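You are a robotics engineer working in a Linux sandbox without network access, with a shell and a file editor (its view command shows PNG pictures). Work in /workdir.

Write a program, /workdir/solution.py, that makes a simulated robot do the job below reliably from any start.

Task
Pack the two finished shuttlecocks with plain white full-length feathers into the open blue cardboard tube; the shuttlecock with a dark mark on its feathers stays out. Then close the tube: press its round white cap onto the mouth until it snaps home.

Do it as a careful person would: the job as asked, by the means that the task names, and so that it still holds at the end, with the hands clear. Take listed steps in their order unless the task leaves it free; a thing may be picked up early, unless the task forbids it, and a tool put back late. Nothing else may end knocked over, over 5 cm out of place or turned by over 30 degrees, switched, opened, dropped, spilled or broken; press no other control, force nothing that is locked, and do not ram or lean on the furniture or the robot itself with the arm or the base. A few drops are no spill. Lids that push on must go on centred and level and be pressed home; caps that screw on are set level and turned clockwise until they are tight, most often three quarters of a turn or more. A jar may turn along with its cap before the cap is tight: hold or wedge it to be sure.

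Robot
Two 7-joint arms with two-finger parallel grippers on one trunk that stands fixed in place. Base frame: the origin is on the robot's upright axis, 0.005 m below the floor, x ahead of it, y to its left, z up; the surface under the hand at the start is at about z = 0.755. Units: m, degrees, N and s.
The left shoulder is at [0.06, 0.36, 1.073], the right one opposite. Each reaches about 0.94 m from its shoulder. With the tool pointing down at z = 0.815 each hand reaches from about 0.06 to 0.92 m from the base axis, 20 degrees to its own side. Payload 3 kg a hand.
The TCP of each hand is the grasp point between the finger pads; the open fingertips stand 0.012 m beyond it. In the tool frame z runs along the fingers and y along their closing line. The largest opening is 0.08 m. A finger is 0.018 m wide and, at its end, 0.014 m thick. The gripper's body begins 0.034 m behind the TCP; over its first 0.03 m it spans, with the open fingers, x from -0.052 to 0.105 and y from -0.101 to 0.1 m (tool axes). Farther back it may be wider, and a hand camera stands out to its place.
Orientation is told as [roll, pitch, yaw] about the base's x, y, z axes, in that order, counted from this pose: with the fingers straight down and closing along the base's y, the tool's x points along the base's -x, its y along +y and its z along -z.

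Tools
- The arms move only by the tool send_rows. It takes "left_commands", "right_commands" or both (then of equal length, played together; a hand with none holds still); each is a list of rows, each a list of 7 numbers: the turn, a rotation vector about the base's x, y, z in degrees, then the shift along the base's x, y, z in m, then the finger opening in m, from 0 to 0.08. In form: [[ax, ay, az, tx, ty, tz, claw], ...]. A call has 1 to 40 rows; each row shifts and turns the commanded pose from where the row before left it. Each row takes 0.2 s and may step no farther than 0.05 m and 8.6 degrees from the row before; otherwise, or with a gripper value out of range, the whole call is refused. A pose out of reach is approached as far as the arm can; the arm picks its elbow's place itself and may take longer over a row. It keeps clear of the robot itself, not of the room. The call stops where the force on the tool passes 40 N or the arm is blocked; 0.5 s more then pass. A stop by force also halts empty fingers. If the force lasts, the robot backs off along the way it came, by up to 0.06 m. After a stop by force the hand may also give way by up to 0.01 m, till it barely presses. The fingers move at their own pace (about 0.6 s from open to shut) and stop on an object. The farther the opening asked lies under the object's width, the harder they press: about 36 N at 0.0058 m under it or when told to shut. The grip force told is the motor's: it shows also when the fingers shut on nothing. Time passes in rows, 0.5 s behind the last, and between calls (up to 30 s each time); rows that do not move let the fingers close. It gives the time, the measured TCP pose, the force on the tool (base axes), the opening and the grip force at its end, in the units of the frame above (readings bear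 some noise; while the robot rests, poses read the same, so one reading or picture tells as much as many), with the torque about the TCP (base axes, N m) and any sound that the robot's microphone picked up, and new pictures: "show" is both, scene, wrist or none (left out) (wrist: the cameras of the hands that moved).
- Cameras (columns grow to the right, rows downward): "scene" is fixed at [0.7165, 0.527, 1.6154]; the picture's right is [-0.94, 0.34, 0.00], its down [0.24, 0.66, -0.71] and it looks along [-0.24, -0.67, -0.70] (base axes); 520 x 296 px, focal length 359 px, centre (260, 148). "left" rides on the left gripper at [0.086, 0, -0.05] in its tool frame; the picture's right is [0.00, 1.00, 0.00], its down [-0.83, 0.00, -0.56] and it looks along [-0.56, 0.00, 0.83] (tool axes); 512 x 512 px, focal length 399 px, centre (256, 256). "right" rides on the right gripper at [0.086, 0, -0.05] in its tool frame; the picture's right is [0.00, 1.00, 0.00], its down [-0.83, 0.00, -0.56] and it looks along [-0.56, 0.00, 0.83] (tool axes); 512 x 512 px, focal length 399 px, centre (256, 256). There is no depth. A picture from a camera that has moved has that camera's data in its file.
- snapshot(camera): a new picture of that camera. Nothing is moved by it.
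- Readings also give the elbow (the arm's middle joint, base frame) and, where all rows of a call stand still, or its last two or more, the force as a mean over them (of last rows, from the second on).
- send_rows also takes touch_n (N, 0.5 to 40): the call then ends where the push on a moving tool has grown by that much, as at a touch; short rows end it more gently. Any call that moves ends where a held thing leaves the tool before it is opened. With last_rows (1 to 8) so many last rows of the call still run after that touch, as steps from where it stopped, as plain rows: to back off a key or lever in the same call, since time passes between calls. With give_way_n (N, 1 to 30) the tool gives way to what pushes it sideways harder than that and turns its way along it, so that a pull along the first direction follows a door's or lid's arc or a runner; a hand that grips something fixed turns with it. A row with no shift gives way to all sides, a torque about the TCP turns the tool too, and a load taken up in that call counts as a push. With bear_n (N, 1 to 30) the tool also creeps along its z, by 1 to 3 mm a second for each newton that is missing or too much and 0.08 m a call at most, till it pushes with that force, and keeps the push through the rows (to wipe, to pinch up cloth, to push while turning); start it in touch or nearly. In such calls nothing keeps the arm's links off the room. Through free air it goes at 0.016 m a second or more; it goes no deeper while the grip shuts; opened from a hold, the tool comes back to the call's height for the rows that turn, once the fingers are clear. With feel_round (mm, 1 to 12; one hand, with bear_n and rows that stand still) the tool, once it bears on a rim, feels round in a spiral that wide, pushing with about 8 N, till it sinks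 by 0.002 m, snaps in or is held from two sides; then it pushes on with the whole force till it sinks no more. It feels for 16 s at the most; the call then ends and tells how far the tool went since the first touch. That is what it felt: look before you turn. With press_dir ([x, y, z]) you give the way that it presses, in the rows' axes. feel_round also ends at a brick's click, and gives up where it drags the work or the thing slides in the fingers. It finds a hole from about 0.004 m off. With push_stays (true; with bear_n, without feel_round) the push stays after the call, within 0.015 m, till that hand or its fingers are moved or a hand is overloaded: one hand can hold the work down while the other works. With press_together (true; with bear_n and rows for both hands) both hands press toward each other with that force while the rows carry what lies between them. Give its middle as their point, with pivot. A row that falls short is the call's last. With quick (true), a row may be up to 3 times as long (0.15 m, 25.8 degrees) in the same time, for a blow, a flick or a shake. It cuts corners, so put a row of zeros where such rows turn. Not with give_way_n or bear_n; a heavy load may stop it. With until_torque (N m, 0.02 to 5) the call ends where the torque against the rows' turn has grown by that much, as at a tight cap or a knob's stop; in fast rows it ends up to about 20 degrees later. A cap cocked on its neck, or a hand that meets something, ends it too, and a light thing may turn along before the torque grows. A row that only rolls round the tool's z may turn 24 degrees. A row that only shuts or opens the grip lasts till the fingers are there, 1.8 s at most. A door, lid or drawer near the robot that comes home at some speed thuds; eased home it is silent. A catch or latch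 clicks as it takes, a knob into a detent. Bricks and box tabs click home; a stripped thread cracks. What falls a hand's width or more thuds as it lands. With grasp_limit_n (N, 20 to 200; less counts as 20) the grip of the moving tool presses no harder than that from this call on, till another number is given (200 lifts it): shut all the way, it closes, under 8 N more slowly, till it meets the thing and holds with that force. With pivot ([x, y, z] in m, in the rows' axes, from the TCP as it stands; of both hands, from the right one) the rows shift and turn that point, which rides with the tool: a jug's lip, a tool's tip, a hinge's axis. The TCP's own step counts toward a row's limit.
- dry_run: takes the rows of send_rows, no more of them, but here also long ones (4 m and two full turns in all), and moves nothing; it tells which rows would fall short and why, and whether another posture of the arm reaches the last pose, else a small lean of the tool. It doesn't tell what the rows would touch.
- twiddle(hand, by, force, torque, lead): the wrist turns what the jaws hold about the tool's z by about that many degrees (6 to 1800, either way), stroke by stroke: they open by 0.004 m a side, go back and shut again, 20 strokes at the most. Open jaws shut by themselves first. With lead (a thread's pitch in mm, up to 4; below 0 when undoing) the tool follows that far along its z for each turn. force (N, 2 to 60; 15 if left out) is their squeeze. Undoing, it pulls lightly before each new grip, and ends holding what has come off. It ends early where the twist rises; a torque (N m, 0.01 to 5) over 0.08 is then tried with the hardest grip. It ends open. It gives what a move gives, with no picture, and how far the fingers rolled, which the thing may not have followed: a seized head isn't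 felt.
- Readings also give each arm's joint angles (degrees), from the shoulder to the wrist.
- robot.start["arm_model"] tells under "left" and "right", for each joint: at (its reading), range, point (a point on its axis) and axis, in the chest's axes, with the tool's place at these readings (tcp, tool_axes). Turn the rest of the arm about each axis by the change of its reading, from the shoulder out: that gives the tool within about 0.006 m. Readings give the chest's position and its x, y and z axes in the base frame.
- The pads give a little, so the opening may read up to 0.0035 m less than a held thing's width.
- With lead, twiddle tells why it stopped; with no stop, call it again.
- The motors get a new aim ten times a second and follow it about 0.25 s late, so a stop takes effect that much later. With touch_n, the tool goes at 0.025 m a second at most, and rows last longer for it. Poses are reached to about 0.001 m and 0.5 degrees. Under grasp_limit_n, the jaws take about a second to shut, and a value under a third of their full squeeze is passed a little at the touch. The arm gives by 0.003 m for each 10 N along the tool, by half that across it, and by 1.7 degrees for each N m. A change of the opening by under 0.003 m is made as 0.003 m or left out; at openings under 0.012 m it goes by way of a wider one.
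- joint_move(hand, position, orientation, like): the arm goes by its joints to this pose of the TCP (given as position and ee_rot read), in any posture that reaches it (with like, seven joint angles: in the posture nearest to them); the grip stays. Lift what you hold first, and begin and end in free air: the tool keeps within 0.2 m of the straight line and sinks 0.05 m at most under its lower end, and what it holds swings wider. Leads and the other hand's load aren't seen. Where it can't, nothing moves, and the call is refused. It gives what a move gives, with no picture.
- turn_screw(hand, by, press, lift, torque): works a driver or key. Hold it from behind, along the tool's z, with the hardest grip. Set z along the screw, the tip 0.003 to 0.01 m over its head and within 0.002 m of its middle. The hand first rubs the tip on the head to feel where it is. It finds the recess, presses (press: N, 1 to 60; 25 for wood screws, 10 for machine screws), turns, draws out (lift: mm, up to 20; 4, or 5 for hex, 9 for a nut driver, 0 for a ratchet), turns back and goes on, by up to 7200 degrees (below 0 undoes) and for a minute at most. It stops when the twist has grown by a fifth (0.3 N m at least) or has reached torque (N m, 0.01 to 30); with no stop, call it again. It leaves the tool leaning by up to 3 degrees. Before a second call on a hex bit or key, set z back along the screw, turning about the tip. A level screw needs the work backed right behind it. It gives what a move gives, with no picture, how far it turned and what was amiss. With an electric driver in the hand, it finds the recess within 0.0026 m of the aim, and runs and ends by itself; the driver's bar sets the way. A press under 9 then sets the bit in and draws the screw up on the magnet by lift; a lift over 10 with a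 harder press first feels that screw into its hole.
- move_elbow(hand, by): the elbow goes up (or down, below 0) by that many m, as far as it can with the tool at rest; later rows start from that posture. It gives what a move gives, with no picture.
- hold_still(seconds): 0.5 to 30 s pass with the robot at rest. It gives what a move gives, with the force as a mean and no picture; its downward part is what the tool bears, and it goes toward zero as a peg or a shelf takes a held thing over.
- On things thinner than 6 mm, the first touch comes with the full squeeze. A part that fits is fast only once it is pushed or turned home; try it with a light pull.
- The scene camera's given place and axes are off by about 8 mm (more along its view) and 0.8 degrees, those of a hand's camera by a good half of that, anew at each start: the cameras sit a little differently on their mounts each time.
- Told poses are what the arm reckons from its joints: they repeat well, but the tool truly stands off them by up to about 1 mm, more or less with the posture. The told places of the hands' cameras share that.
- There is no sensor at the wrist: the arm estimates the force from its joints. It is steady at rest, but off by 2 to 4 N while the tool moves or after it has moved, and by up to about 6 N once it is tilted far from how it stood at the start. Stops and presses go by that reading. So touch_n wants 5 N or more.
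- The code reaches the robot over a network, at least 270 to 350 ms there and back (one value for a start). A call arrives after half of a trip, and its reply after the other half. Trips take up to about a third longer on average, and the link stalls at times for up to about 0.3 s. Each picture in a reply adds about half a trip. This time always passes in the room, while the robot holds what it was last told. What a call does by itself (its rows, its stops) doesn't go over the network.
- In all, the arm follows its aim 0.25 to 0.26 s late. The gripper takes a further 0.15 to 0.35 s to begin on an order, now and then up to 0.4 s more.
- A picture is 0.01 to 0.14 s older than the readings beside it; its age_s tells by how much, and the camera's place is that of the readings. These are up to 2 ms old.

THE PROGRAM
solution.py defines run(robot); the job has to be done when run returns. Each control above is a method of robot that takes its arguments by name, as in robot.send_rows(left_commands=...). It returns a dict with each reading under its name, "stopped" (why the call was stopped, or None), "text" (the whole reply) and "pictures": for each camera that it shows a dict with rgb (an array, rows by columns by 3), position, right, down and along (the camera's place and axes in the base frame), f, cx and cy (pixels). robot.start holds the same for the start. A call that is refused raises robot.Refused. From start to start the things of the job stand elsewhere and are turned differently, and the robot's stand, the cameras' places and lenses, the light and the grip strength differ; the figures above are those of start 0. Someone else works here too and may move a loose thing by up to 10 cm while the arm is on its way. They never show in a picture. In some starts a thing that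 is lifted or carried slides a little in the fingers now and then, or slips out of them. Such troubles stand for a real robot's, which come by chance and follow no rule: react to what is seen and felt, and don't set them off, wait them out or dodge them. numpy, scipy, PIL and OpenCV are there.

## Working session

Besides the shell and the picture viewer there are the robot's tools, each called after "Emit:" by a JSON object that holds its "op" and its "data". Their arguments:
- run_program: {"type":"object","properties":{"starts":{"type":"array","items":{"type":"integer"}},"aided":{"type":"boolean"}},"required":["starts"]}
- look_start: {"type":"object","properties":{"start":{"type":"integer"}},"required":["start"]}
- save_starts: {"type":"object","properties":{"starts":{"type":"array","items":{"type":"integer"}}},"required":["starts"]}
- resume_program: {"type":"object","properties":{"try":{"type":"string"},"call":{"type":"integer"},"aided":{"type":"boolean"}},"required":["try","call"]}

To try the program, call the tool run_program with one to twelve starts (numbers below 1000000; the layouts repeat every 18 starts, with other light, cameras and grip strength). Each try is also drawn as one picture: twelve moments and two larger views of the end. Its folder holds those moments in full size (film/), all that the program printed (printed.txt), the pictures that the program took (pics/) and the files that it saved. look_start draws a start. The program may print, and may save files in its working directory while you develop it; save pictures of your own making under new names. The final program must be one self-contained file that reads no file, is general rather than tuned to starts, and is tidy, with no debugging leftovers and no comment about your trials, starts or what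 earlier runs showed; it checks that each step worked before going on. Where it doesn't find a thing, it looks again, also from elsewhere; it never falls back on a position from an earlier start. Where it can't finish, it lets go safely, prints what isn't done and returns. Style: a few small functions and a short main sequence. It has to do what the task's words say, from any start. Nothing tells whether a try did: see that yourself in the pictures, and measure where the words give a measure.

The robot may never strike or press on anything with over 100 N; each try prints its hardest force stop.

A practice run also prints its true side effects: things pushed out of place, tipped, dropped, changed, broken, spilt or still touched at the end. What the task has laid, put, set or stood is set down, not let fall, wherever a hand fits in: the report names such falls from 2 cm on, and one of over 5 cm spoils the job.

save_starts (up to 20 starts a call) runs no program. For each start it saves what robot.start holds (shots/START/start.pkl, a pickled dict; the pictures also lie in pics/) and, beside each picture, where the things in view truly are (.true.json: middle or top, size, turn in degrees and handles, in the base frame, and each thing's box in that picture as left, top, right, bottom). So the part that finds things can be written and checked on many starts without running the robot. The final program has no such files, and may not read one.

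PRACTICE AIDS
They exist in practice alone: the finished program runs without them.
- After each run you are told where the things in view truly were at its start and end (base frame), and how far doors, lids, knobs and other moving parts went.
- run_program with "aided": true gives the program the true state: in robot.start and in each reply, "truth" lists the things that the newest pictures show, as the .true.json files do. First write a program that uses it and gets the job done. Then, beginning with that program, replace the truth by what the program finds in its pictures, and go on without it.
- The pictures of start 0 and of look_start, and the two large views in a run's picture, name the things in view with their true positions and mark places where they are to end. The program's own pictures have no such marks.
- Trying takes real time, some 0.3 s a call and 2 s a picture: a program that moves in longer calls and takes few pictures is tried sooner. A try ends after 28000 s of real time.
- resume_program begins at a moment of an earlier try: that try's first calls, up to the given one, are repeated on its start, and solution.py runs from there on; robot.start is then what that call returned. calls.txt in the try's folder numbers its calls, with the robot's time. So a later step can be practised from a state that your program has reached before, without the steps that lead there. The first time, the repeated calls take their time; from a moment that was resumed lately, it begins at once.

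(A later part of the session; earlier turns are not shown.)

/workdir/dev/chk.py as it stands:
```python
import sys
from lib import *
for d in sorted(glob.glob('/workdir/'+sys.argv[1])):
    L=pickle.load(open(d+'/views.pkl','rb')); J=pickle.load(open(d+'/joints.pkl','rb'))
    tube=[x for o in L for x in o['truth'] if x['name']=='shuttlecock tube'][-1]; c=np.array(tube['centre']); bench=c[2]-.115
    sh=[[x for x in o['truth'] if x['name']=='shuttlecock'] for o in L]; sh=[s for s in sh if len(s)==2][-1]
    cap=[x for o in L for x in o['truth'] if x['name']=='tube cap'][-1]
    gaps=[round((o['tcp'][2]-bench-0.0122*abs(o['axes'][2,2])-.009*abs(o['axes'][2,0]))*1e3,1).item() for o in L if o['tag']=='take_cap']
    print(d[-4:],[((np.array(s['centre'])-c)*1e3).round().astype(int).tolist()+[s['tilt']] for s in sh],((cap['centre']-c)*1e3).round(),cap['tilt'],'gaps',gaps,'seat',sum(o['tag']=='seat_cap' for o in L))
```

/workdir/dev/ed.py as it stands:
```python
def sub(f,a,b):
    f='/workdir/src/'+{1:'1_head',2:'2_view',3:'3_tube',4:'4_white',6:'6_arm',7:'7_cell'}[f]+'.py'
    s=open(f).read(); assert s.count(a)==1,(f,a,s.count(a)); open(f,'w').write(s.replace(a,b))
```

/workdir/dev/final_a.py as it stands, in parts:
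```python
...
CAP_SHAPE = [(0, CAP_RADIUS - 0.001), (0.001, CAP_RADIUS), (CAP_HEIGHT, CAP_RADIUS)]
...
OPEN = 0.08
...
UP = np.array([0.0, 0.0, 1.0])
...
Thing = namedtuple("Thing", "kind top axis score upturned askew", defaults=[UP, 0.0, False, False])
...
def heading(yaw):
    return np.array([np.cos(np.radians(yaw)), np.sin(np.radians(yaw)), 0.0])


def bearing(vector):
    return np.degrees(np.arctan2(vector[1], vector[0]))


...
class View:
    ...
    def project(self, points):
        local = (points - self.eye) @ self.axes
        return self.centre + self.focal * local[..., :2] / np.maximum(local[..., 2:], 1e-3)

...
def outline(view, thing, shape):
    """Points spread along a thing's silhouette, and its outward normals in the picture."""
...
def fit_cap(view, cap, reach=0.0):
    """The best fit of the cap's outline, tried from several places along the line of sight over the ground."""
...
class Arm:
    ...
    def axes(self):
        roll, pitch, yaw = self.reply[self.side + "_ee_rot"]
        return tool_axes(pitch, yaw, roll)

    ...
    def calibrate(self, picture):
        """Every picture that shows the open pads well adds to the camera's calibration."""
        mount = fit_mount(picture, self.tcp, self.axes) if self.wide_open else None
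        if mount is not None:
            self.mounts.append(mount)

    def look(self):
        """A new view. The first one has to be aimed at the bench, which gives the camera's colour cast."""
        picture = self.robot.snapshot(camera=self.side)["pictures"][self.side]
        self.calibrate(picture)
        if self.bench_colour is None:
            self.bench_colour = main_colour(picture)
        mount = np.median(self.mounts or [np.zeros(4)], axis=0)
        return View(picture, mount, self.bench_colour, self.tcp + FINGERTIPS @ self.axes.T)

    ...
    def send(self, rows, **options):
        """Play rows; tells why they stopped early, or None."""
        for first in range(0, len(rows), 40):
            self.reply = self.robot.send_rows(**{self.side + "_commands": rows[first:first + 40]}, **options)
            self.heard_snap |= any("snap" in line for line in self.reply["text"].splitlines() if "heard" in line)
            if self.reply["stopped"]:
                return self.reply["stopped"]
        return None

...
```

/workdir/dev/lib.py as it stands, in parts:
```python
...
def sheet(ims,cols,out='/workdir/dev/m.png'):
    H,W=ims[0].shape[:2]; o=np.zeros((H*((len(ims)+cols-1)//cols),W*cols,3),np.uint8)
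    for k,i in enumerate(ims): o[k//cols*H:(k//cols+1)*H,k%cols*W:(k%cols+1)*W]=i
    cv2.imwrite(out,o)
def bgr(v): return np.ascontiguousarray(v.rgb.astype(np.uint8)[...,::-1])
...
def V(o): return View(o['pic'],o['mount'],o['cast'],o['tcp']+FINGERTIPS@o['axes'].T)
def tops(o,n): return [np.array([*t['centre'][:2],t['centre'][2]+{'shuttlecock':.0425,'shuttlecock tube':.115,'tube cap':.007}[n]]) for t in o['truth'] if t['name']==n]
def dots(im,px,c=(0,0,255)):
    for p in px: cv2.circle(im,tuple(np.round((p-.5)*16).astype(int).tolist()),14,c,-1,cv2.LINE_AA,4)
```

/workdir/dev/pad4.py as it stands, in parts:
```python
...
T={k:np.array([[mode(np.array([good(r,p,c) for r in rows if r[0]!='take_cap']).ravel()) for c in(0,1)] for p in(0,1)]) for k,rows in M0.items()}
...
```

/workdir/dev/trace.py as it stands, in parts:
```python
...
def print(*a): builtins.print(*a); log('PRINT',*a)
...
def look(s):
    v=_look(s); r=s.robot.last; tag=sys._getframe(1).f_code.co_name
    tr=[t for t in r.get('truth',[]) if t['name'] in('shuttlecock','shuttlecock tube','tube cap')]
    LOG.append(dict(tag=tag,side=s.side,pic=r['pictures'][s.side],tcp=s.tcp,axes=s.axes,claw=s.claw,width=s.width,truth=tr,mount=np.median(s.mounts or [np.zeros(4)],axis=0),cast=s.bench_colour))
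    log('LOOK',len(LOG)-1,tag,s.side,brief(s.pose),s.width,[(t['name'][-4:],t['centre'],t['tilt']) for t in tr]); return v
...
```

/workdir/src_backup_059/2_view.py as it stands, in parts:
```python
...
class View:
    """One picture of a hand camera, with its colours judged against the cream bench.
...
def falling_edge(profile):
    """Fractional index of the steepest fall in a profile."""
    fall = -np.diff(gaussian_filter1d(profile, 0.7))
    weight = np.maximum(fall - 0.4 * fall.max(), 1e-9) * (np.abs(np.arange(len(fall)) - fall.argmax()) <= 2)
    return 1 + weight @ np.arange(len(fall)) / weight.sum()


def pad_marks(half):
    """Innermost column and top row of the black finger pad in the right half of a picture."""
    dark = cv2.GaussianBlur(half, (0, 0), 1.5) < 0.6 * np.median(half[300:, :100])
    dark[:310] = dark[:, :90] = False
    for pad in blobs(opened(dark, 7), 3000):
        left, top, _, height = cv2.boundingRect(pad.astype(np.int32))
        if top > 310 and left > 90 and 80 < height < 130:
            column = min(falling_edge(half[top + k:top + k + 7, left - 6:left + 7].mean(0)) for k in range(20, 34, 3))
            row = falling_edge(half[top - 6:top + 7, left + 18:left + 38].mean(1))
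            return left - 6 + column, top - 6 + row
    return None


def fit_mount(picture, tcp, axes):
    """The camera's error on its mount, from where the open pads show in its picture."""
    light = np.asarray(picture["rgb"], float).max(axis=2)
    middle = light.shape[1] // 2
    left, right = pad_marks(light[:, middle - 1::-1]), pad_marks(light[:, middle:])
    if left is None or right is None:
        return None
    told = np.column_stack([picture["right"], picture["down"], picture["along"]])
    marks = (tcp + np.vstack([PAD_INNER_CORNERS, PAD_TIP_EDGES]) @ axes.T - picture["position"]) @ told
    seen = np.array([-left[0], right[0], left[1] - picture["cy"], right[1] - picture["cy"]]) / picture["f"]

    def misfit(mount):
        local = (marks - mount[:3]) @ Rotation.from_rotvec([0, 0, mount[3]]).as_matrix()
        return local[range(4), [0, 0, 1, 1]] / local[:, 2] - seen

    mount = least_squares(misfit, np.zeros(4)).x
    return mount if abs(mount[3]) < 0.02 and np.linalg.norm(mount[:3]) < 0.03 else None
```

View /workdir/dev/m.png

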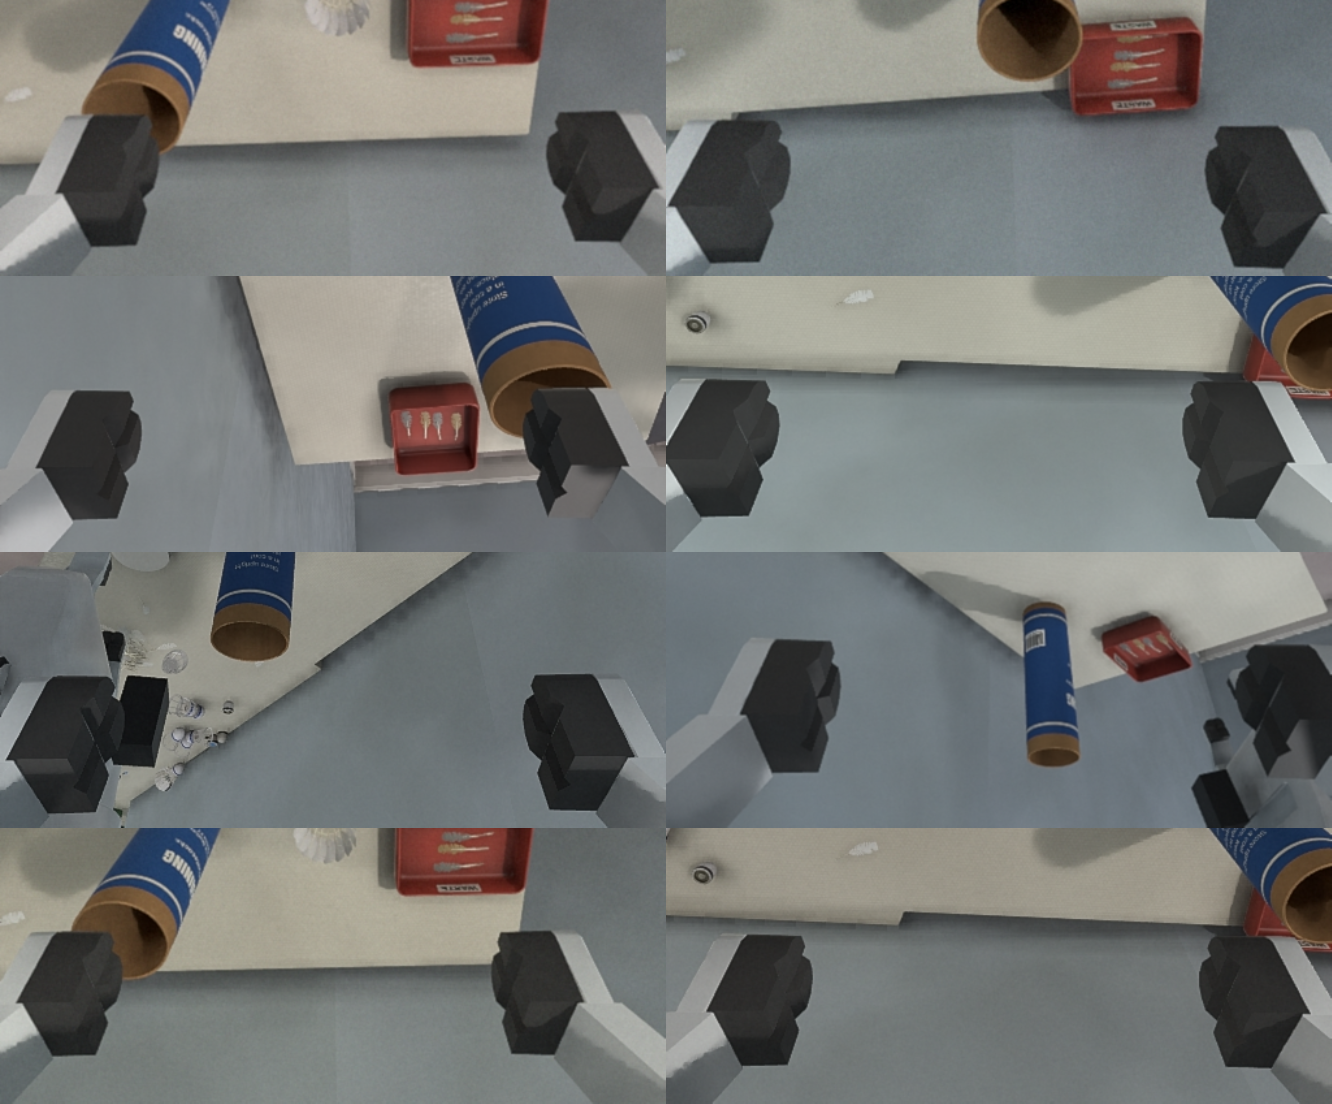

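```bash
cd /workdir/dev; cat > pad5.py <<'E'
exec(open('pad4.py').read().split('R=[')[0])
for pw in (1,2,3,4):
  n=0; tot=[]
  for k,rows in M.items():
    acc=[]; e=[]
    for tag,i,m in rows:
        if not np.isnan(m).any(): acc.append(m)
        if i>=0:
            A=np.array(acc); est=[]
            for p in(0,1):
                x=A[:,p,:2]; w=(A[:,p,2]-1)**pw
                est.append(x[np.argmin(np.abs(x[:,None]-x).sum(-1)@w)])
            e.append(np.abs(np.array(est)-T[k]).max())
    tot+=e
    if max(e+[0])>1.5: n+=1; print(pw,k,np.round(e[:18]).astype(int).tolist())
  print('==',pw,n,np.percentile(tot,[50,90,99,99.9]))
E
python3 pad5.py
```

```text
1 ('025_start245', 'left') [3, 0, 0, 0, 0, 0, 0, 0, 0, 0, 0, 0, 0, 0, 0, 0, 0, 0]
1 ('058_start307', 'right') [5, 0, 0, 0, 0, 0, 0, 0, 0, 0, 0, 0, 0, 0, 0, 0, 0, 0]
1 ('061_start325', 'right') [2, 0, 0, 0, 0, 0, 0, 0, 0, 0, 0, 0, 0, 0, 0, 0, 0, 0]
== 1 3 [0.04 0.11 0.41 0.89]
2 ('025_start245', 'left') [3, 0, 0, 0, 0, 0, 0, 0, 0, 0, 0, 0, 0, 0, 0, 0, 0, 0]
2 ('058_start307', 'right') [5, 0, 0, 0, 0, 0, 0, 0, 0, 0, 0, 0, 0, 0, 0, 0, 0, 0]
2 ('061_start325', 'right') [2, 0, 0, 0, 0, 0, 0, 0, 0, 0, 0, 0, 0, 0, 0, 0, 0, 0]
== 2 3 [0.04 0.12 0.41 1.06]
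3 ('024_start241', 'left') [0, 51, 0, 0, 0, 0, 0, 0, 0, 0, 0, 0, 0, 0, 0, 0, 0, 0]
3 ('025_start245', 'left') [3, 0, 0, 0, 0, 0, 0, 0, 0, 0, 0, 0, 0, 0, 0, 0, 0, 0]
3 ('058_start307', 'right') [5, 0, 0, 0, 0, 0, 0, 0, 0, 0, 0, 0, 0, 0, 0, 0, 0, 0]
3 ('061_start325', 'right') [2, 0, 0, 0, 0, 0, 0, 0, 0, 0, 0, 0, 0, 0, 0, 0, 0, 0]
== 3 4 [0.05 0.14 0.48 1.45]
4 ('024_start241', 'left') [0, 51, 0, 0, 0, 0, 0, 0, 0, 0, 0, 0, 0, 0, 0, 0, 0, 0]
4 ('025_start245', 'left') [3, 0, 0, 0, 0, 0, 0, 0, 0, 0, 0, 0, 0, 0, 0, 0, 0, 0]
4 ('042_start259', 'left') [0, 32, 0, 0, 0, 0, 0, 0, 0, 0, 0, 0, 0, 0, 0, 0, 0, 0]
4 ('058_start307', 'right') [5, 0, 0, 0, 0, 0, 0, 0, 0, 0, 0, 0, 0, 0, 0, 0, 0, 0]
4 ('059_start314', 'left') [0, 0, 0, 0, 0, 0, 0, 0, 0, 0, 0, 0, 0, 0, 0, 0, 0, 0]
4 ('061_start325', 'right') [2, 0, 0, 0, 0, 0, 0, 0, 0, 0, 0, 0, 0, 0, 0, 0, 0, 0]
== 4 6 [ 0.06  0.15  0.56 42.58]
```

```bash
cd /workdir; cp -r src /tmp/src_a; python3 - <<'E'
p='src/2_view.py'; s=open(p).read()
a=s.index('def pad_marks(half):'); b=s.index('def fit_mount'); c=s.index('else None\n',b)+len('else None\n')
print(repr(s[c:c+200]))
new='''def pad_marks(half):
    """Innermost column and top row of the black finger pad in the right half of a picture, and their contrast."""
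    def box(left, top, width, height):  # its mean light, for each place where the pad's corner may be
        return cv2.blur(half, (width, height), anchor=(0, 0))[330 + top:450 + top, 100 + left:210 + left]

    pad = 1 + np.max([box(18, 1, 20, 3), box(2, 22, 3, 16), box(15, 5, 30, 20), box(15, 35, 30, 20)], axis=0)
    above, beside = np.maximum([box(18, -4, 20, 3), box(-4, 22, 3, 16)] / pad - 1, 0)
    _, contrast, _, corner = cv2.minMaxLoc(np.sqrt(above * beside))
    left, top = np.add(corner, (100, 330))
    column = min(falling_edge(half[top + k:top + k + 7, left - 6:left + 7].mean(0)) for k in range(20, 34, 3))
    row = falling_edge(half[top - 6:top + 7, left + 18:left + 38].mean(1))
    return left - 6 + column, top - 6 + row, contrast


def consensus(marks):
    """Of all sightings of a pad, the one nearest to the others; each counts by its contrast."""
    places, contrasts = marks[:, :2], marks[:, 2]
    return places[np.argmin(np.abs(places[:, None] - places).sum(axis=2) @ contrasts)]


class Calibration:
    """A hand camera's error on its mount, from where the open pads should show and do show in its pictures."""

    def __init__(self):
        self.expected, self.sightings = [], []
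        self.mount = np.zeros(4)

    def add(self, picture, tcp, axes):
        told = np.column_stack([picture["right"], picture["down"], picture["along"]])
        self.expected.append((tcp + PAD_MARKS @ axes.T - picture["position"]) @ told)
        left, right = np.hsplit(np.asarray(picture["rgb"], float).max(axis=2), 2)
        self.sightings.append([pad_marks(left[:, ::-1]), pad_marks(right)])

        left, right = map(consensus, np.swapaxes(self.sightings, 0, 1))
        seen = np.array([-left[0], right[0], left[1] - picture["cy"], right[1] - picture["cy"]]) / picture["f"]
        marks = np.median(self.expected, axis=0)

        def misfit(mount):
            local = (marks - mount[:3]) @ Rotation.from_rotvec([0, 0, mount[3]]).as_matrix()
            return local[range(4), [0, 0, 1, 1]] / local[:, 2] - seen

        mount = least_squares(misfit, np.zeros(4)).x
        if abs(mount[3]) < 0.03 and np.linalg.norm(mount[:3]) < 0.03:
            self.mount = mount
'''
open(p,'w').write(s[:a]+new+s[c:])
E
cd dev; python3 - <<'E'
from ed import sub
sub(1,'''PAD_TIP_EDGES = np.array([[0.0075, -0.044, 0.0109], [0.0075, 0.044, 0.0109]])
PAD_INNER_CORNERS = np.array([[-0.0056, -0.04, 0.0122], [-0.0056, 0.04, 0.0122]])
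''','''PAD_MARKS = np.array([[-0.0056, -0.04, 0.0122], [-0.0056, 0.04, 0.0122],  # inner corners
                      [0.0075, -0.044, 0.0109], [0.0075, 0.044, 0.0109]])  # edges of the tips
''')
sub(6,'''        self.mounts = []
        self.calibrate(robot.start["pictures"][side])
''','''        self.calibration = Calibration()
        self.calibration.add(robot.start["pictures"][side], self.tcp, self.axes)
''')
sub(6,'''    def calibrate(self, picture):
        """Every picture that shows the open pads well adds to the camera's calibration."""
        mount = fit_mount(picture, self.tcp, self.axes) if self.wide_open else None
        if mount is not None:
            self.mounts.append(mount)

''','')
sub(6,'''        self.calibrate(picture)
''','''        if self.wide_open:
            self.calibration.add(picture, self.tcp, self.axes)
''')
sub(6,'''        mount = np.median(self.mounts or [np.zeros(4)], axis=0)
        return View(picture, mount, self.bench_colour,''','''        return View(picture, self.calibration.mount, self.bench_colour,''')
E
sed -i 's/mount=np.median(s.mounts or \[np.zeros(4)\],axis=0)/mount=s.calibration.mount/' trace.py
cat > cal.py <<'E'
from lib import *
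rows=[]; mts=[]
for d in sorted(glob.glob('/workdir/runs/*/views.pkl')):
    run=d.split('/')[-2]
    if run[:3] not in('042','047','058','059','063','064','068'): continue
    L=pickle.load(open(d,'rb'))[:45]
    C={'left':Calibration(),'right':Calibration()}
    wid={s:max([o['width'] for o in L if o['side']==s]) for s in C}
    first=True
    for k,o in enumerate(L):
        c=C[o['side']]
        if o['claw']==OPEN and o['width']>wid[o['side']]-.00005: c.add(o['pic'],o['tcp'],o['axes'])
        if o['tag']=='take_cap' and first and tops(o,'tube cap'):
            first=False; t=tops(o,'tube cap')[0]; h=heading(bearing(-o['axes'][:,0])); B=np.array([h,np.cross(UP,h),UP])
            e=[B@(fit_cap(V(dict(o,mount=m)),Thing('cap',t),0.012).top-t)*1e3 for m in(o['mount'],c.mount)]
            rows.append(np.hstack(e))
            if np.abs(e).max()>2.5: print(run,o['side'],*e,c.mount*1e3)
    mts+=[c.mount for c in C.values()]
R=np.array(rows); print(len(R),R.mean(0),R.std(0),np.abs(R).max(0)); print(np.std(mts,0)*1e3,np.abs(mts).max(0)*1e3)
E
python3 cal.py
```

```text
'\n\n'
047_start271 right [-6.83 -2.93  0.92] [ 0.78 -0.55 -0.36] [1.36 1.11 3.35 1.55]
059_start315 left [-2.57 -0.4   0.13] [ 0.29  0.63 -0.93] [ 1.78  3.96 -4.94  2.33]
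063_start320 right [ 0.79  1.46 -3.86] [ 0.75  1.31 -3.97] [ 4.19 -6.81  1.89  4.61]
063_start342 right [ 1.78  0.11 12.6 ] [-0.05 -0.01 -0.19] [ 3.76 -6.26 -4.61 -1.47]
063_start343 right [-6.32 -2.52  1.56] [-6.3  -2.49  1.54] [ 1.82 -1.29  0.21  4.35]
063_start344 left [-3.84 -1.76  2.56] [-0.4  -0.48 -0.13] [ 2.61  4.07 -2.46 -1.97]
068_start3015 left [-6.5  -2.16  2.44] [0.44 0.79 0.08] [-2.88  2.89 -6.7   1.69]
61 [-0.46 -0.08  0.2  -0.08  0.04 -0.18] [1.61 0.89 1.81 0.93 0.72 0.7 ] [ 6.83  2.93 12.6   6.3   2.49  3.97]
[2.79 2.85 5.17 5.34] [ 8.47  6.87 19.33 14.26]
```

```bash
cd /workdir/dev; grep -h "take_cap" ../runs/063_start343/log.txt ../runs/063_start320/log.txt | cut -c1-70,200-300; python3 - <<'E'
from lib import *
ims=[]
for r in ('063_start343','063_start320'):
    L=pickle.load(open(f'/workdir/runs/{r}/views.pkl','rb'))
    for k in [k for k,o in enumerate(L) if o['tag']=='take_cap'][:2]:
        o=L[k]; v=V(o); t=tops(o,'tube cap')[0]; im=bgr(v)
        f=fit_cap(v,Thing('cap',t),0.012)
        dots(im,v.project(outline(v,f,CAP_SHAPE)[0])[::4])
        print(k,(f.top-t)*1e3,f.axis,f.score)
        ims.append(im[200:])
sheet(ims,2)
E
```

```text
LOOK 19 take_cap right P([631.7, -159.2, 763.1],-25,20) 0.0799 [('cock.752], 0)]
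LOOK 20 take_cap right P([654.5, -153.5, 763.1],-25,20) 0.0799 [('cock.752], 0)]
LOOK 21 take_cap right P([663.0, -150.3, 762.9],-25,20) 0.0799 [('cock.752], 0)]
LOOK 19 take_cap right P([540.7, -100.7, 773.1],0,28) 0.08 [('cock', [5], 0)]
LOOK 20 take_cap right P([568.0, -84.2, 773.6],0,28) 0.08 [('cock', [0], 0)]
19 [-5.11 -4.49  1.56] [0.   0.02 1.  ] 0.66875
20 [-0.11 -0.32 -0.02] [-0. -0.  1.] 0.79375
19 [-0.    1.66 -3.86] [0.06 0.08 0.99] 0.3
20 [-0.06  1.09 -0.39] [0.01 0.01 1.  ] 0.6
```

View /workdir/dev/m.png

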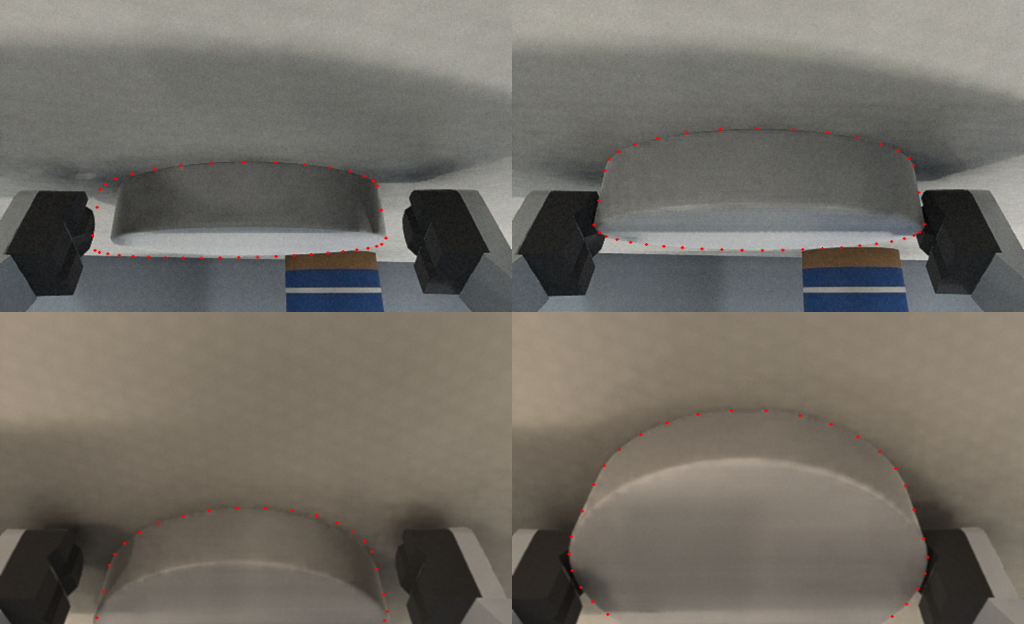

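```bash
cd /workdir; tail -36 runs/067_start3018/calls.txt | tr '\n' ';'; echo; cat runs/067_start3029/calls.txt | tr '\n' ';' | sed 's/send_rows/m/g; s/snapshot/LOOK/g; s/ s / /g'; python3 - <<'E'
import glob,cv2,numpy as np
fs=sorted(glob.glob('runs/067_start3029/pics/*.png'))[3:]
ims=[]
for f in fs:
    g=cv2.resize(cv2.imread(f),(200,200),interpolation=cv2.INTER_AREA); cv2.putText(g,f.split('/')[-1][:-4],(4,14),0,0.45,(0,255,255),1); ims.append(g)
while len(ims)%8: ims.append(ims[0]*0)
cv2.imwrite('dev/m.png',np.vstack([np.hstack(ims[i:i+8]) for i in range(0,len(ims),8)]))
E
cat > solution.py <<'E'
def run(robot):
    print([l[:200] for l in robot.start["text"].splitlines() if "stop" in l or "heard" in l or "force" in l or "position" in l])
E
```

```text
55 113.7 s send_rows;56 114.1 s snapshot;57 117.0 s send_rows;58 117.4 s snapshot;59 120.8 s send_rows;60 122.0 s send_rows;61 126.4 s send_rows;62 127.4 s send_rows;63 127.8 s snapshot;64 129.8 s send_rows;65 132.2 s send_rows;66 132.6 s snapshot;67 136.1 s send_rows;68 138.4 s send_rows;69 141.7 s send_rows;70 142.0 s snapshot;71 143.4 s send_rows;72 143.7 s snapshot;73 146.1 s send_rows;74 146.4 s snapshot;75 148.9 s send_rows;76 149.2 s snapshot;77 151.7 s send_rows;78 152.0 s snapshot;79 156.1 s send_rows;80 156.4 s snapshot;81 159.7 s send_rows;82 161.3 s send_rows;83 165.4 s send_rows;84 166.5 s send_rows;85 172.3 s send_rows;86 173.3 s send_rows;87 176.0 s send_rows;88 177.8 s send_rows;89 178.1 s snapshot;90 182.1 s send_rows;
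1 2.2 m;2 3.6 m;3 4.0 LOOK;4 7.1 m;5 10.6 m;6 10.9 LOOK;7 14.3 m;8 14.7 LOOK;9 18.5 dry_run;10 20.9 m;11 21.2 LOOK;12 23.2 m;13 23.5 LOOK;14 26.0 m;15 29.4 m;16 33.4 m;17 33.7 LOOK;18 35.1 m;19 37.3 m;20 39.8 m;21 41.6 m;22 41.9 LOOK;23 44.6 m;24 44.9 LOOK;25 47.9 m;26 51.5 m;27 51.7 LOOK;28 54.9 m;29 55.2 LOOK;30 64.7 m;31 65.0 dry_run;32 69.5 m;33 69.8 LOOK;34 71.8 m;35 72.1 LOOK;36 74.7 m;37 78.3 m;38 80.7 m;39 82.1 m;40 84.2 m;41 88.4 m;42 88.7 LOOK;43 91.8 m;44 94.7 m;45 95.0 LOOK;46 98.4 m;47 98.7 LOOK;48 107.4 m;49 107.8 dry_run;50 112.2 m;51 112.5 LOOK;52 114.6 m;53 114.8 LOOK;54 117.2 m;55 120.6 m;56 126.0 m;57 126.3 LOOK;58 127.6 m;59 129.8 m;60 132.5 m;61 134.4 m;62 134.8 LOOK;63 137.6 m;64 137.8 LOOK;65 140.8 m;66 143.7 m;67 144.0 LOOK;68 148.0 m;69 148.3 LOOK;70 156.3 m;71 158.2 move_elbow;72 158.5 dry_run;73 161.7 m;74 162.0 LOOK;75 165.0 m;76 165.2 LOOK;77 168.4 m;78 173.9 m;79 176.7 m;80 177.9 m;81 182.2 m;82 183.2 m;83 183.5 LOOK;84 185.4 m;85 187.8 m;86 188.2 LOOK;87 191.4 m;88 193.8 m;89 197.2 m;90 197.4 LOOK;91 198.9 m;92 199.2 LOOK;93 201.5 m;94 201.9 LOOK;95 204.3 m;96 204.6 LOOK;97 207.1 m;98 207.4 LOOK;99 209.8 m;100 210.2 LOOK;101 214.2 m;102 214.5 LOOK;103 217.6 m;104 219.0 m;105 223.5 m;106 224.6 m;107 229.8 m;108 231.0 m;109 233.8 m;110 235.6 m;111 235.9 LOOK;112 239.7 m;
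```

View /workdir/dev/m.png

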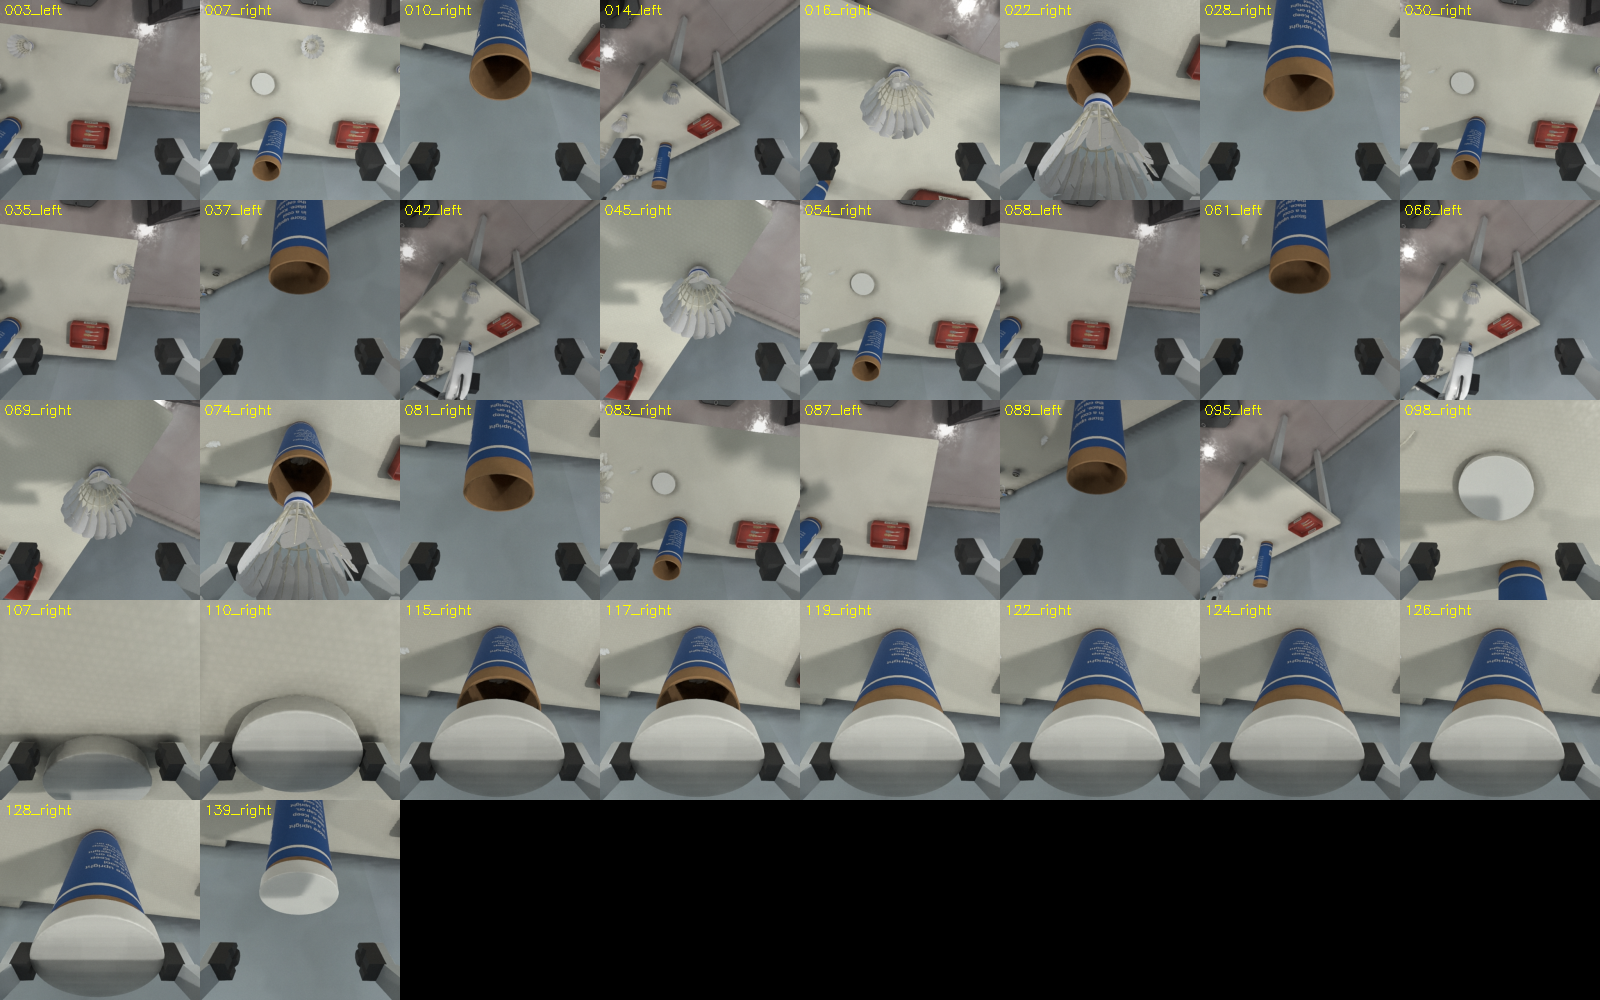

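```bash
cd /workdir; cat > solution.py <<'E'
def run(robot):
    print([l[:200] for l in robot.start["text"].splitlines() if any(w in l for w in("stop","heard","force","position","width","ee_rot"))])
    r=robot.hold_still(seconds=2)
    print(r["left_width"],r["right_width"])
    robot.snapshot(camera="right")
E
```

```text
(no output)
```

Emit:
{"op": "resume_program", "data": {"try": "067_start3018", "call": 85}}

```text
start 3018: the program ran to its end; ended at 176 s after 2 calls; force stops 1, the hardest at 40 N; side effects: tube/cap is still touched; picture: runs/069_start3018/film.png
truly, at the start (base frame, m): shuttlecock middle [0.648, 0.025, 0.797], turned 66.0 degrees; shuttlecock tube middle [0.71, -0.107, 0.869], turned -30.0 degrees; shuttlecock middle [0.573, -0.08, 0.797], turned 63.0 degrees
truly, at the end (base frame, m): shuttlecock middle [0.71, -0.107, 0.826], turned 21.0 degrees; shuttlecock tube middle [0.71, -0.107, 0.87], turned -30.0 degrees; shuttlecock middle [0.711, -0.107, 0.801], turned 82.0 degrees; tube cap middle [0.709, -0.107, 0.981], turned -95.0 degrees; waste tray middle [0.786, 0.169, 0.772], turned -97.0 degrees; spoilt feather middle [0.795, 0.175, 0.761], turned -97.0 degrees; spoilt feather middle [0.818, 0.168, 0.761], turned -94.0 degrees; spoilt feather middle [0.779, 0.181, 0.761], turned -94.0 degrees; spoilt feather middle [0.755, 0.188, 0.761], turned -97.0 degrees
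['left_position: [0.4207, 0.49, 1.2001]', 'left_ee_rot: [0.0, -10.2, -49.7]', 'left_wrist_force: [0.4, -0.9, -0.2]', 'left_width: 0.08', 'left_grasp_force: 0.1', 'right_position: [0.7112, -0.106, 0.9997]', 'right_ee_rot: [0.0, -0.2, 11.2]', 'right_wrist_force: [-0.8, -1.0, 1.9]', 'right_width: 0.03', 'right_grasp_force: 0.2', 'chest position: [-0.0002, -0.0001, 1.0732]', 'heard: snap', 'stops so far: 1, the hardest at 40 N', "stopped in row 24 (right hand): the force on the tool changed by as much as was asked; the commanded pose now lies on the row's line, as far along as the tool got"]
0.08 0.03
```

Emit:
{"op": "resume_program", "data": {"try": "067_start3029", "call": 37}}

```text
start 3029: the program ran to its end; ended at 82 s after 2 calls; force stops 0; side effects: shuttle is still touched; picture: runs/070_start3029/film.png
truly, at the start (base frame, m): shuttlecock middle [0.53, 0.206, 0.799], turned -69.0 degrees; shuttlecock tube middle [0.754, -0.218, 0.871], turned 20.0 degrees; shuttlecock middle [0.455, -0.095, 0.799], turned -147.0 degrees
truly, at the end (base frame, m): shuttlecock middle [0.528, 0.205, 0.807], turned -68.0 degrees; shuttlecock tube middle [0.754, -0.218, 0.871], turned 20.0 degrees; shuttlecock middle [0.752, -0.218, 0.803], turned -160.0 degrees; spoilt feather middle [0.76, 0.109, 0.763], turned -96.0 degrees; spoilt feather middle [0.784, 0.103, 0.763], turned -93.0 degrees; waste tray middle [0.791, 0.091, 0.774], turned -96.0 degrees; spoilt feather middle [0.801, 0.097, 0.763], turned -96.0 degrees; spoilt feather middle [0.824, 0.09, 0.763], turned -93.0 degrees
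['left_position: [0.4222, 0.4888, 1.1985]', 'left_ee_rot: [0.2, -10.2, -49.9]', 'left_wrist_force: [1.7, -0.6, 1.9]', 'left_mean force: [1.67, -0.5, 1.85]', 'left_width: 0.0801', 'left_grasp_force: 0.1', 'right_position: [0.5311, 0.2062, 0.8287]', 'right_ee_rot: [0.0, -0.1, 19.8]', 'right_wrist_force: [-0.8, 0.4, 1.1]', 'right_mean force: [-0.9, 0.36, 1.14]', 'right_width: 0.0549', 'right_grasp_force: 17.7', 'chest position: [0.0001, 0.0, 1.0729]']
0.0801 0.0549
```

```bash
cd /workdir; grep -h "^LOOK.*carry_to_tube" runs/05[7-9]*/log.txt runs/06*/log.txt | sed -E 's/.*\],(-?[0-9]+),-?[0-9]+\) (0\.[0-9]+).*/\1 \2/' | awk '$2<0.07{printf "%.3f\n",$2}' | sort | uniq -c; cat src/*.py dev/trace.py > solution.py; python3 -c "import solution"; rm -f log.txt
```

```text
      1 0.056
      3 0.059
     12 0.060
     30 0.061
     59 0.062
     37 0.063
     18 0.064
      1 0.065
```

Emit:
{"op": "run_program", "data": {"starts": [3015,3033,344,342,271,254,266,3034,3035,3036,3037,3038], "aided": true}}

```text
start 3015: the program ran to its end; ended at 180 s after 88 calls; force stops 0; side effects: none; picture: runs/071_start3015/film.png
truly, at the start (base frame, m): shuttlecock middle [0.412, 0.118, 0.791], turned 152.0 degrees; shuttlecock tube middle [0.821, 0.02, 0.863], turned -93.0 degrees; shuttlecock middle [0.514, 0.205, 0.791], turned -21.0 degrees
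truly, at the end (base frame, m): shuttlecock tube middle [0.821, 0.02, 0.863], turned -93.0 degrees
Done: the plain shuttlecocks are in the tube and the cap has snapped home.

start 3033: the program ran to its end; ended at 185 s after 90 calls; force stops 0; side effects: none; picture: runs/071_start3033/film.png
truly, at the start (base frame, m): shuttlecock middle [0.412, 0.118, 0.79], turned 152.0 degrees; shuttlecock tube middle [0.821, 0.02, 0.862], turned -93.0 degrees; shuttlecock middle [0.514, 0.205, 0.79], turned -21.0 degrees
truly, at the end (base frame, m): shuttlecock tube middle [0.821, 0.02, 0.862], turned -93.0 degrees
Done: the plain shuttlecocks are in the tube and the cap has snapped home.

start 344: the program ran to its end; ended at 179 s after 91 calls; force stops 0; side effects: none; picture: runs/071_start344/film.png
truly, at the start (base frame, m): shuttlecock middle [0.43, 0.256, 0.783], turned 131.0 degrees; shuttlecock tube middle [0.578, 0.183, 0.856], turned -19.0 degrees; shuttlecock middle [0.448, 0.06, 0.783], turned 173.0 degrees; tube cap middle [0.516, -0.045, 0.748], turned -86.0 degrees
truly, at the end (base frame, m): shuttlecock tube middle [0.579, 0.183, 0.856], turned -19.0 degrees; tube cap middle [0.579, 0.183, 0.967], turned -73.0 degrees
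Done: the plain shuttlecocks are in the tube and the cap has snapped home.

start 342: the program ran to its end; ended at 204 s after 99 calls; force stops 0; side effects: none; picture: runs/071_start342/film.png
truly, at the start (base frame, m): shuttlecock middle [0.488, 0.161, 0.8], turned -38.0 degrees; shuttlecock tube middle [0.775, -0.131, 0.872], turned 76.0 degrees; shuttlecock middle [0.567, -0.033, 0.8], turned -56.0 degrees
truly, at the end (base frame, m): shuttlecock tube middle [0.776, -0.131, 0.872], turned 76.0 degrees
Done: the plain shuttlecocks are in the tube and the cap has snapped home.

start 271: the program ran to its end; ended at 237 s after 118 calls; force stops 0; side effects: none; picture: runs/071_start271/film.png
truly, at the start (base frame, m): shuttlecock middle [0.463, 0.105, 0.797], turned 24.0 degrees; shuttlecock tube middle [0.857, -0.013, 0.87], turned -84.0 degrees; shuttlecock middle [0.772, -0.146, 0.797], turned 131.0 degrees
truly, at the end (base frame, m): shuttlecock tube middle [0.857, -0.012, 0.87], turned -84.0 degrees
Setback: stopped in row 6 (right hand): the held thing left the tool; the commanded pose is now the measured one
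Done: the plain shuttlecocks are in the tube and the cap has snapped home.

start 254: the program ran to its end; ended at 184 s after 90 calls; force stops 0; side effects: none; picture: runs/071_start254/film.png
truly, at the start (base frame, m): shuttlecock middle [0.43, 0.256, 0.802], turned 131.0 degrees; shuttlecock tube middle [0.578, 0.183, 0.875], turned -19.0 degrees; shuttlecock middle [0.448, 0.06, 0.802], turned 173.0 degrees; tube cap middle [0.516, -0.045, 0.767], turned -86.0 degrees; feather middle [0.582, -0.179, 0.762], turned -50.0 degrees
truly, at the end (base frame, m): shuttlecock tube middle [0.579, 0.183, 0.875], turned -19.0 degrees; tube cap middle [0.579, 0.183, 0.986], turned -74.0 degrees
Done: the plain shuttlecocks are in the tube and the cap has snapped home.

start 266: the program ran to its end; ended at 183 s after 90 calls; force stops 0; side effects: none; picture: runs/071_start266/film.png
truly, at the start (base frame, m): shuttlecock middle [0.676, 0.133, 0.802], turned 141.0 degrees; shuttlecock tube middle [0.685, -0.02, 0.874], turned -164.0 degrees; shuttlecock middle [0.5, 0.101, 0.802], turned -84.0 degrees
truly, at the end (base frame, m): shuttlecock tube middle [0.685, -0.02, 0.874], turned -164.0 degrees
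Done: the plain shuttlecocks are in the tube and the cap has snapped home.

start 3034: the program ran to its end; ended at 190 s after 91 calls; force stops 0; side effects: none; picture: runs/071_start3034/film.png
truly, at the start (base frame, m): shuttlecock middle [0.701, 0.312, 0.784], turned 29.0 degrees; shuttlecock tube middle [0.658, 0.115, 0.857], turned 115.0 degrees; shuttlecock middle [0.693, 0.218, 0.784], turned 95.0 degrees
truly, at the end (base frame, m): shuttlecock tube middle [0.659, 0.115, 0.857], turned 115.0 degrees
Done: the plain shuttlecocks are in the tube and the cap has snapped home.

start 3035: the program ran to its end; ended at 190 s after 89 calls; force stops 0; side effects: none; picture: runs/071_start3035/film.png
truly, at the start (base frame, m): shuttlecock middle [0.575, 0.201, 0.802], turned -56.0 degrees; shuttlecock tube middle [0.792, 0.061, 0.874], turned -125.0 degrees; shuttlecock middle [0.446, 0.012, 0.802], turned 171.0 degrees
truly, at the end (base frame, m): shuttlecock tube middle [0.793, 0.06, 0.874], turned -125.0 degrees; feather middle [0.531, -0.429, 0.777], turned 171.0 degrees; feather middle [0.526, -0.463, 0.77], turned -145.0 degrees; feather middle [0.504, -0.416, 0.77], turned -127.0 degrees; feather middle [0.555, -0.431, 0.778], turned -180.0 degrees; feather middle [0.536, -0.463, 0.771], turned -150.0 degrees; feather middle [0.535, -0.439, 0.772], turned 122.0 degrees; feather middle [0.532, -0.412, 0.777], turned 153.0 degrees; feather middle [0.519, -0.46, 0.761], turned -174.0 degrees; feather middle [0.538, -0.445, 0.769], turned 160.0 degrees; feather middle [0.515, -0.426, 0.762], turned -174.0 degrees; feather middle [0.523, -0.443, 0.762], turned -176.0 degrees
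Done: the plain shuttlecocks are in the tube and the cap has snapped home.

start 3036: the program ran to its end; ended at 188 s after 88 calls; force stops 0; side effects: none; picture: runs/071_start3036/film.png
truly, at the start (base frame, m): shuttlecock middle [0.648, 0.025, 0.788], turned 66.0 degrees; shuttlecock tube middle [0.71, -0.107, 0.861], turned -30.0 degrees; shuttlecock middle [0.573, -0.08, 0.788], turned 63.0 degrees
truly, at the end (base frame, m): shuttlecock tube middle [0.71, -0.107, 0.861], turned -30.0 degrees
Done: the plain shuttlecocks are in the tube and the cap has snapped home.

start 3037: the program ran to its end; ended at 183 s after 86 calls; force stops 0; side effects: none; picture: runs/071_start3037/film.png
truly, at the start (base frame, m): shuttlecock middle [0.489, 0.102, 0.791], turned -60.0 degrees; shuttlecock tube middle [0.606, 0.185, 0.864], turned 69.0 degrees; shuttlecock middle [0.477, 0.217, 0.791], turned 160.0 degrees
truly, at the end (base frame, m): shuttlecock tube middle [0.606, 0.185, 0.864], turned 69.0 degrees; tube cap middle [0.606, 0.185, 0.975], turned -81.0 degrees
Done: the plain shuttlecocks are in the tube and the cap has snapped home.

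start 3038: the program ran to its end; ended at 180 s after 90 calls; force stops 0; side effects: none; picture: runs/071_start3038/film.png
truly, at the start (base frame, m): shuttlecock middle [0.676, 0.133, 0.785], turned 141.0 degrees; shuttlecock tube middle [0.685, -0.02, 0.857], turned -164.0 degrees; shuttlecock middle [0.5, 0.101, 0.785], turned -84.0 degrees
truly, at the end (base frame, m): shuttlecock tube middle [0.685, -0.02, 0.857], turned -164.0 degrees
Done: the plain shuttlecocks are in the tube and the cap has snapped home.
```

```bash
cd /workdir/dev; python3 chk.py 'runs/071_*'; grep -n "take_cap\|left the tool" ../runs/071_start271/log.txt | sed -E "s/\('cock'.*\(' cap'/cap/" | cut -c1-200; python3 - <<'E'
from ed import sub
sub(1,"0.012, 0.063","0.012, 0.061")
sub(6,"abs(self.width - width) > 0.005","abs(self.width - width) > 0.007")
E
cd ..; cat src/*.py > solution.py; awk 'length>120' solution.py; python3 -c "import solution"; python3 - <<'E'
import ast,re
s=open('solution.py').read()
t=ast.parse(s)
names=set()
for n in ast.walk(t):
    if isinstance(n,(ast.FunctionDef,ast.ClassDef)): names.add(n.name)
    if isinstance(n,ast.Name) and isinstance(n.ctx,ast.Store): names.add(n.id)
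    if isinstance(n,ast.Attribute) and isinstance(n.ctx,ast.Store): names.add(n.attr)
    if isinstance(n,ast.alias): names.add(n.asname or n.name)
    if isinstance(n,ast.arg): names.add(n.arg)
for k in sorted(names):
    if len(re.findall(r'\b'+k+r'\b',s))<2: print('unused',k)
E
diff dev/final_a.py solution.py | grep -c '^[<>]'; md5sum solution.py; rm /tmp/pads.pkl; df -h /workdir | tail -1
```

```text
t254 [[-1, -1, -69, 1], [-1, -1, -44, 1]] [  0.   0. 111.] 0 gaps [3.1, 3.0] seat 6
t266 [[2, 4, -43, 5], [2, 7, -68, 9]] [  0.   0. 112.] 0 gaps [3.6, 3.6] seat 5
t271 [[-2, -1, -69, 3], [-1, 0, -44, 3]] [  0.   0. 111.] 0 gaps [2.5, 2.7, 2.5, 2.2] seat 6
3015 [[-2, -2, -68, 3], [-1, 0, -43, 2]] [  0.   0. 111.] 0 gaps [3.0, 3.2] seat 5
3033 [[1, -1, -68, 2], [2, -1, -43, 2]] [  0.   0. 111.] 0 gaps [3.5, 3.4] seat 6
3034 [[0, -1, -43, 2], [0, -2, -68, 2]] [  0.   0. 111.] 0 gaps [3.3, 3.6] seat 3
3035 [[-6, 2, -44, 9], [-8, 3, -69, 12]] [  0.   0. 111.] 0 gaps [2.7, 2.8] seat 4
3036 [[-1, -1, -44, 2], [-3, -1, -69, 3]] [  0.   0. 111.] 0 gaps [3.8, 3.8] seat 4
3037 [[-1, 1, -44, 3], [-2, 1, -69, 3]] [  0.   0. 111.] 0 gaps [3.5, 3.1] seat 3
3038 [[0, 0, -43, 0], [-1, 0, -68, 2]] [  0.   0. 112.] 0 gaps [3.6, 3.1] seat 5
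t342 [[-2, 0, -68, 2], [-1, 1, -43, 1]] [  0.   0. 112.] 0 gaps [3.6, 4.3] seat 8
t344 [[-1, 2, -69, 3], [-2, 1, -44, 3]] [  0.   0. 111.] 0 gaps [3.6, 3.5] seat 6
65:LOOK 19 take_cap right P([630.9, -159.1, 772.4],-25,20) 0.08 [cap, [0.66, -0.149, 0.762], 0)]
66:LOOK 20 take_cap right P([661.2, -149.5, 772.6],-25,20) 0.08 [cap, [0.661, -0.149, 0.762], 0)]
68:139.7 send_rows ['heard: thud', 'stopped in row 6 (right hand): the held thing left the tool; the commanded pose is now the measured one']
69:PRINT Setback: stopped in row 6 (right hand): the held thing left the tool; the commanded pose is now the measured one
89:LOOK 26 take_cap right P([631.6, -151.6, 772.4],-25,20) 0.08 [cap, [0.661, -0.141, 0.762], 0)]
90:LOOK 27 take_cap right P([660.9, -140.8, 772.1],-25,20) 0.08 [cap, [0.661, -0.141, 0.762], 0)]
94
b25badd02daab1c55e0a8c113e4080ba  solution.py
/dev/vda        252G   16G   67G  19% /
```

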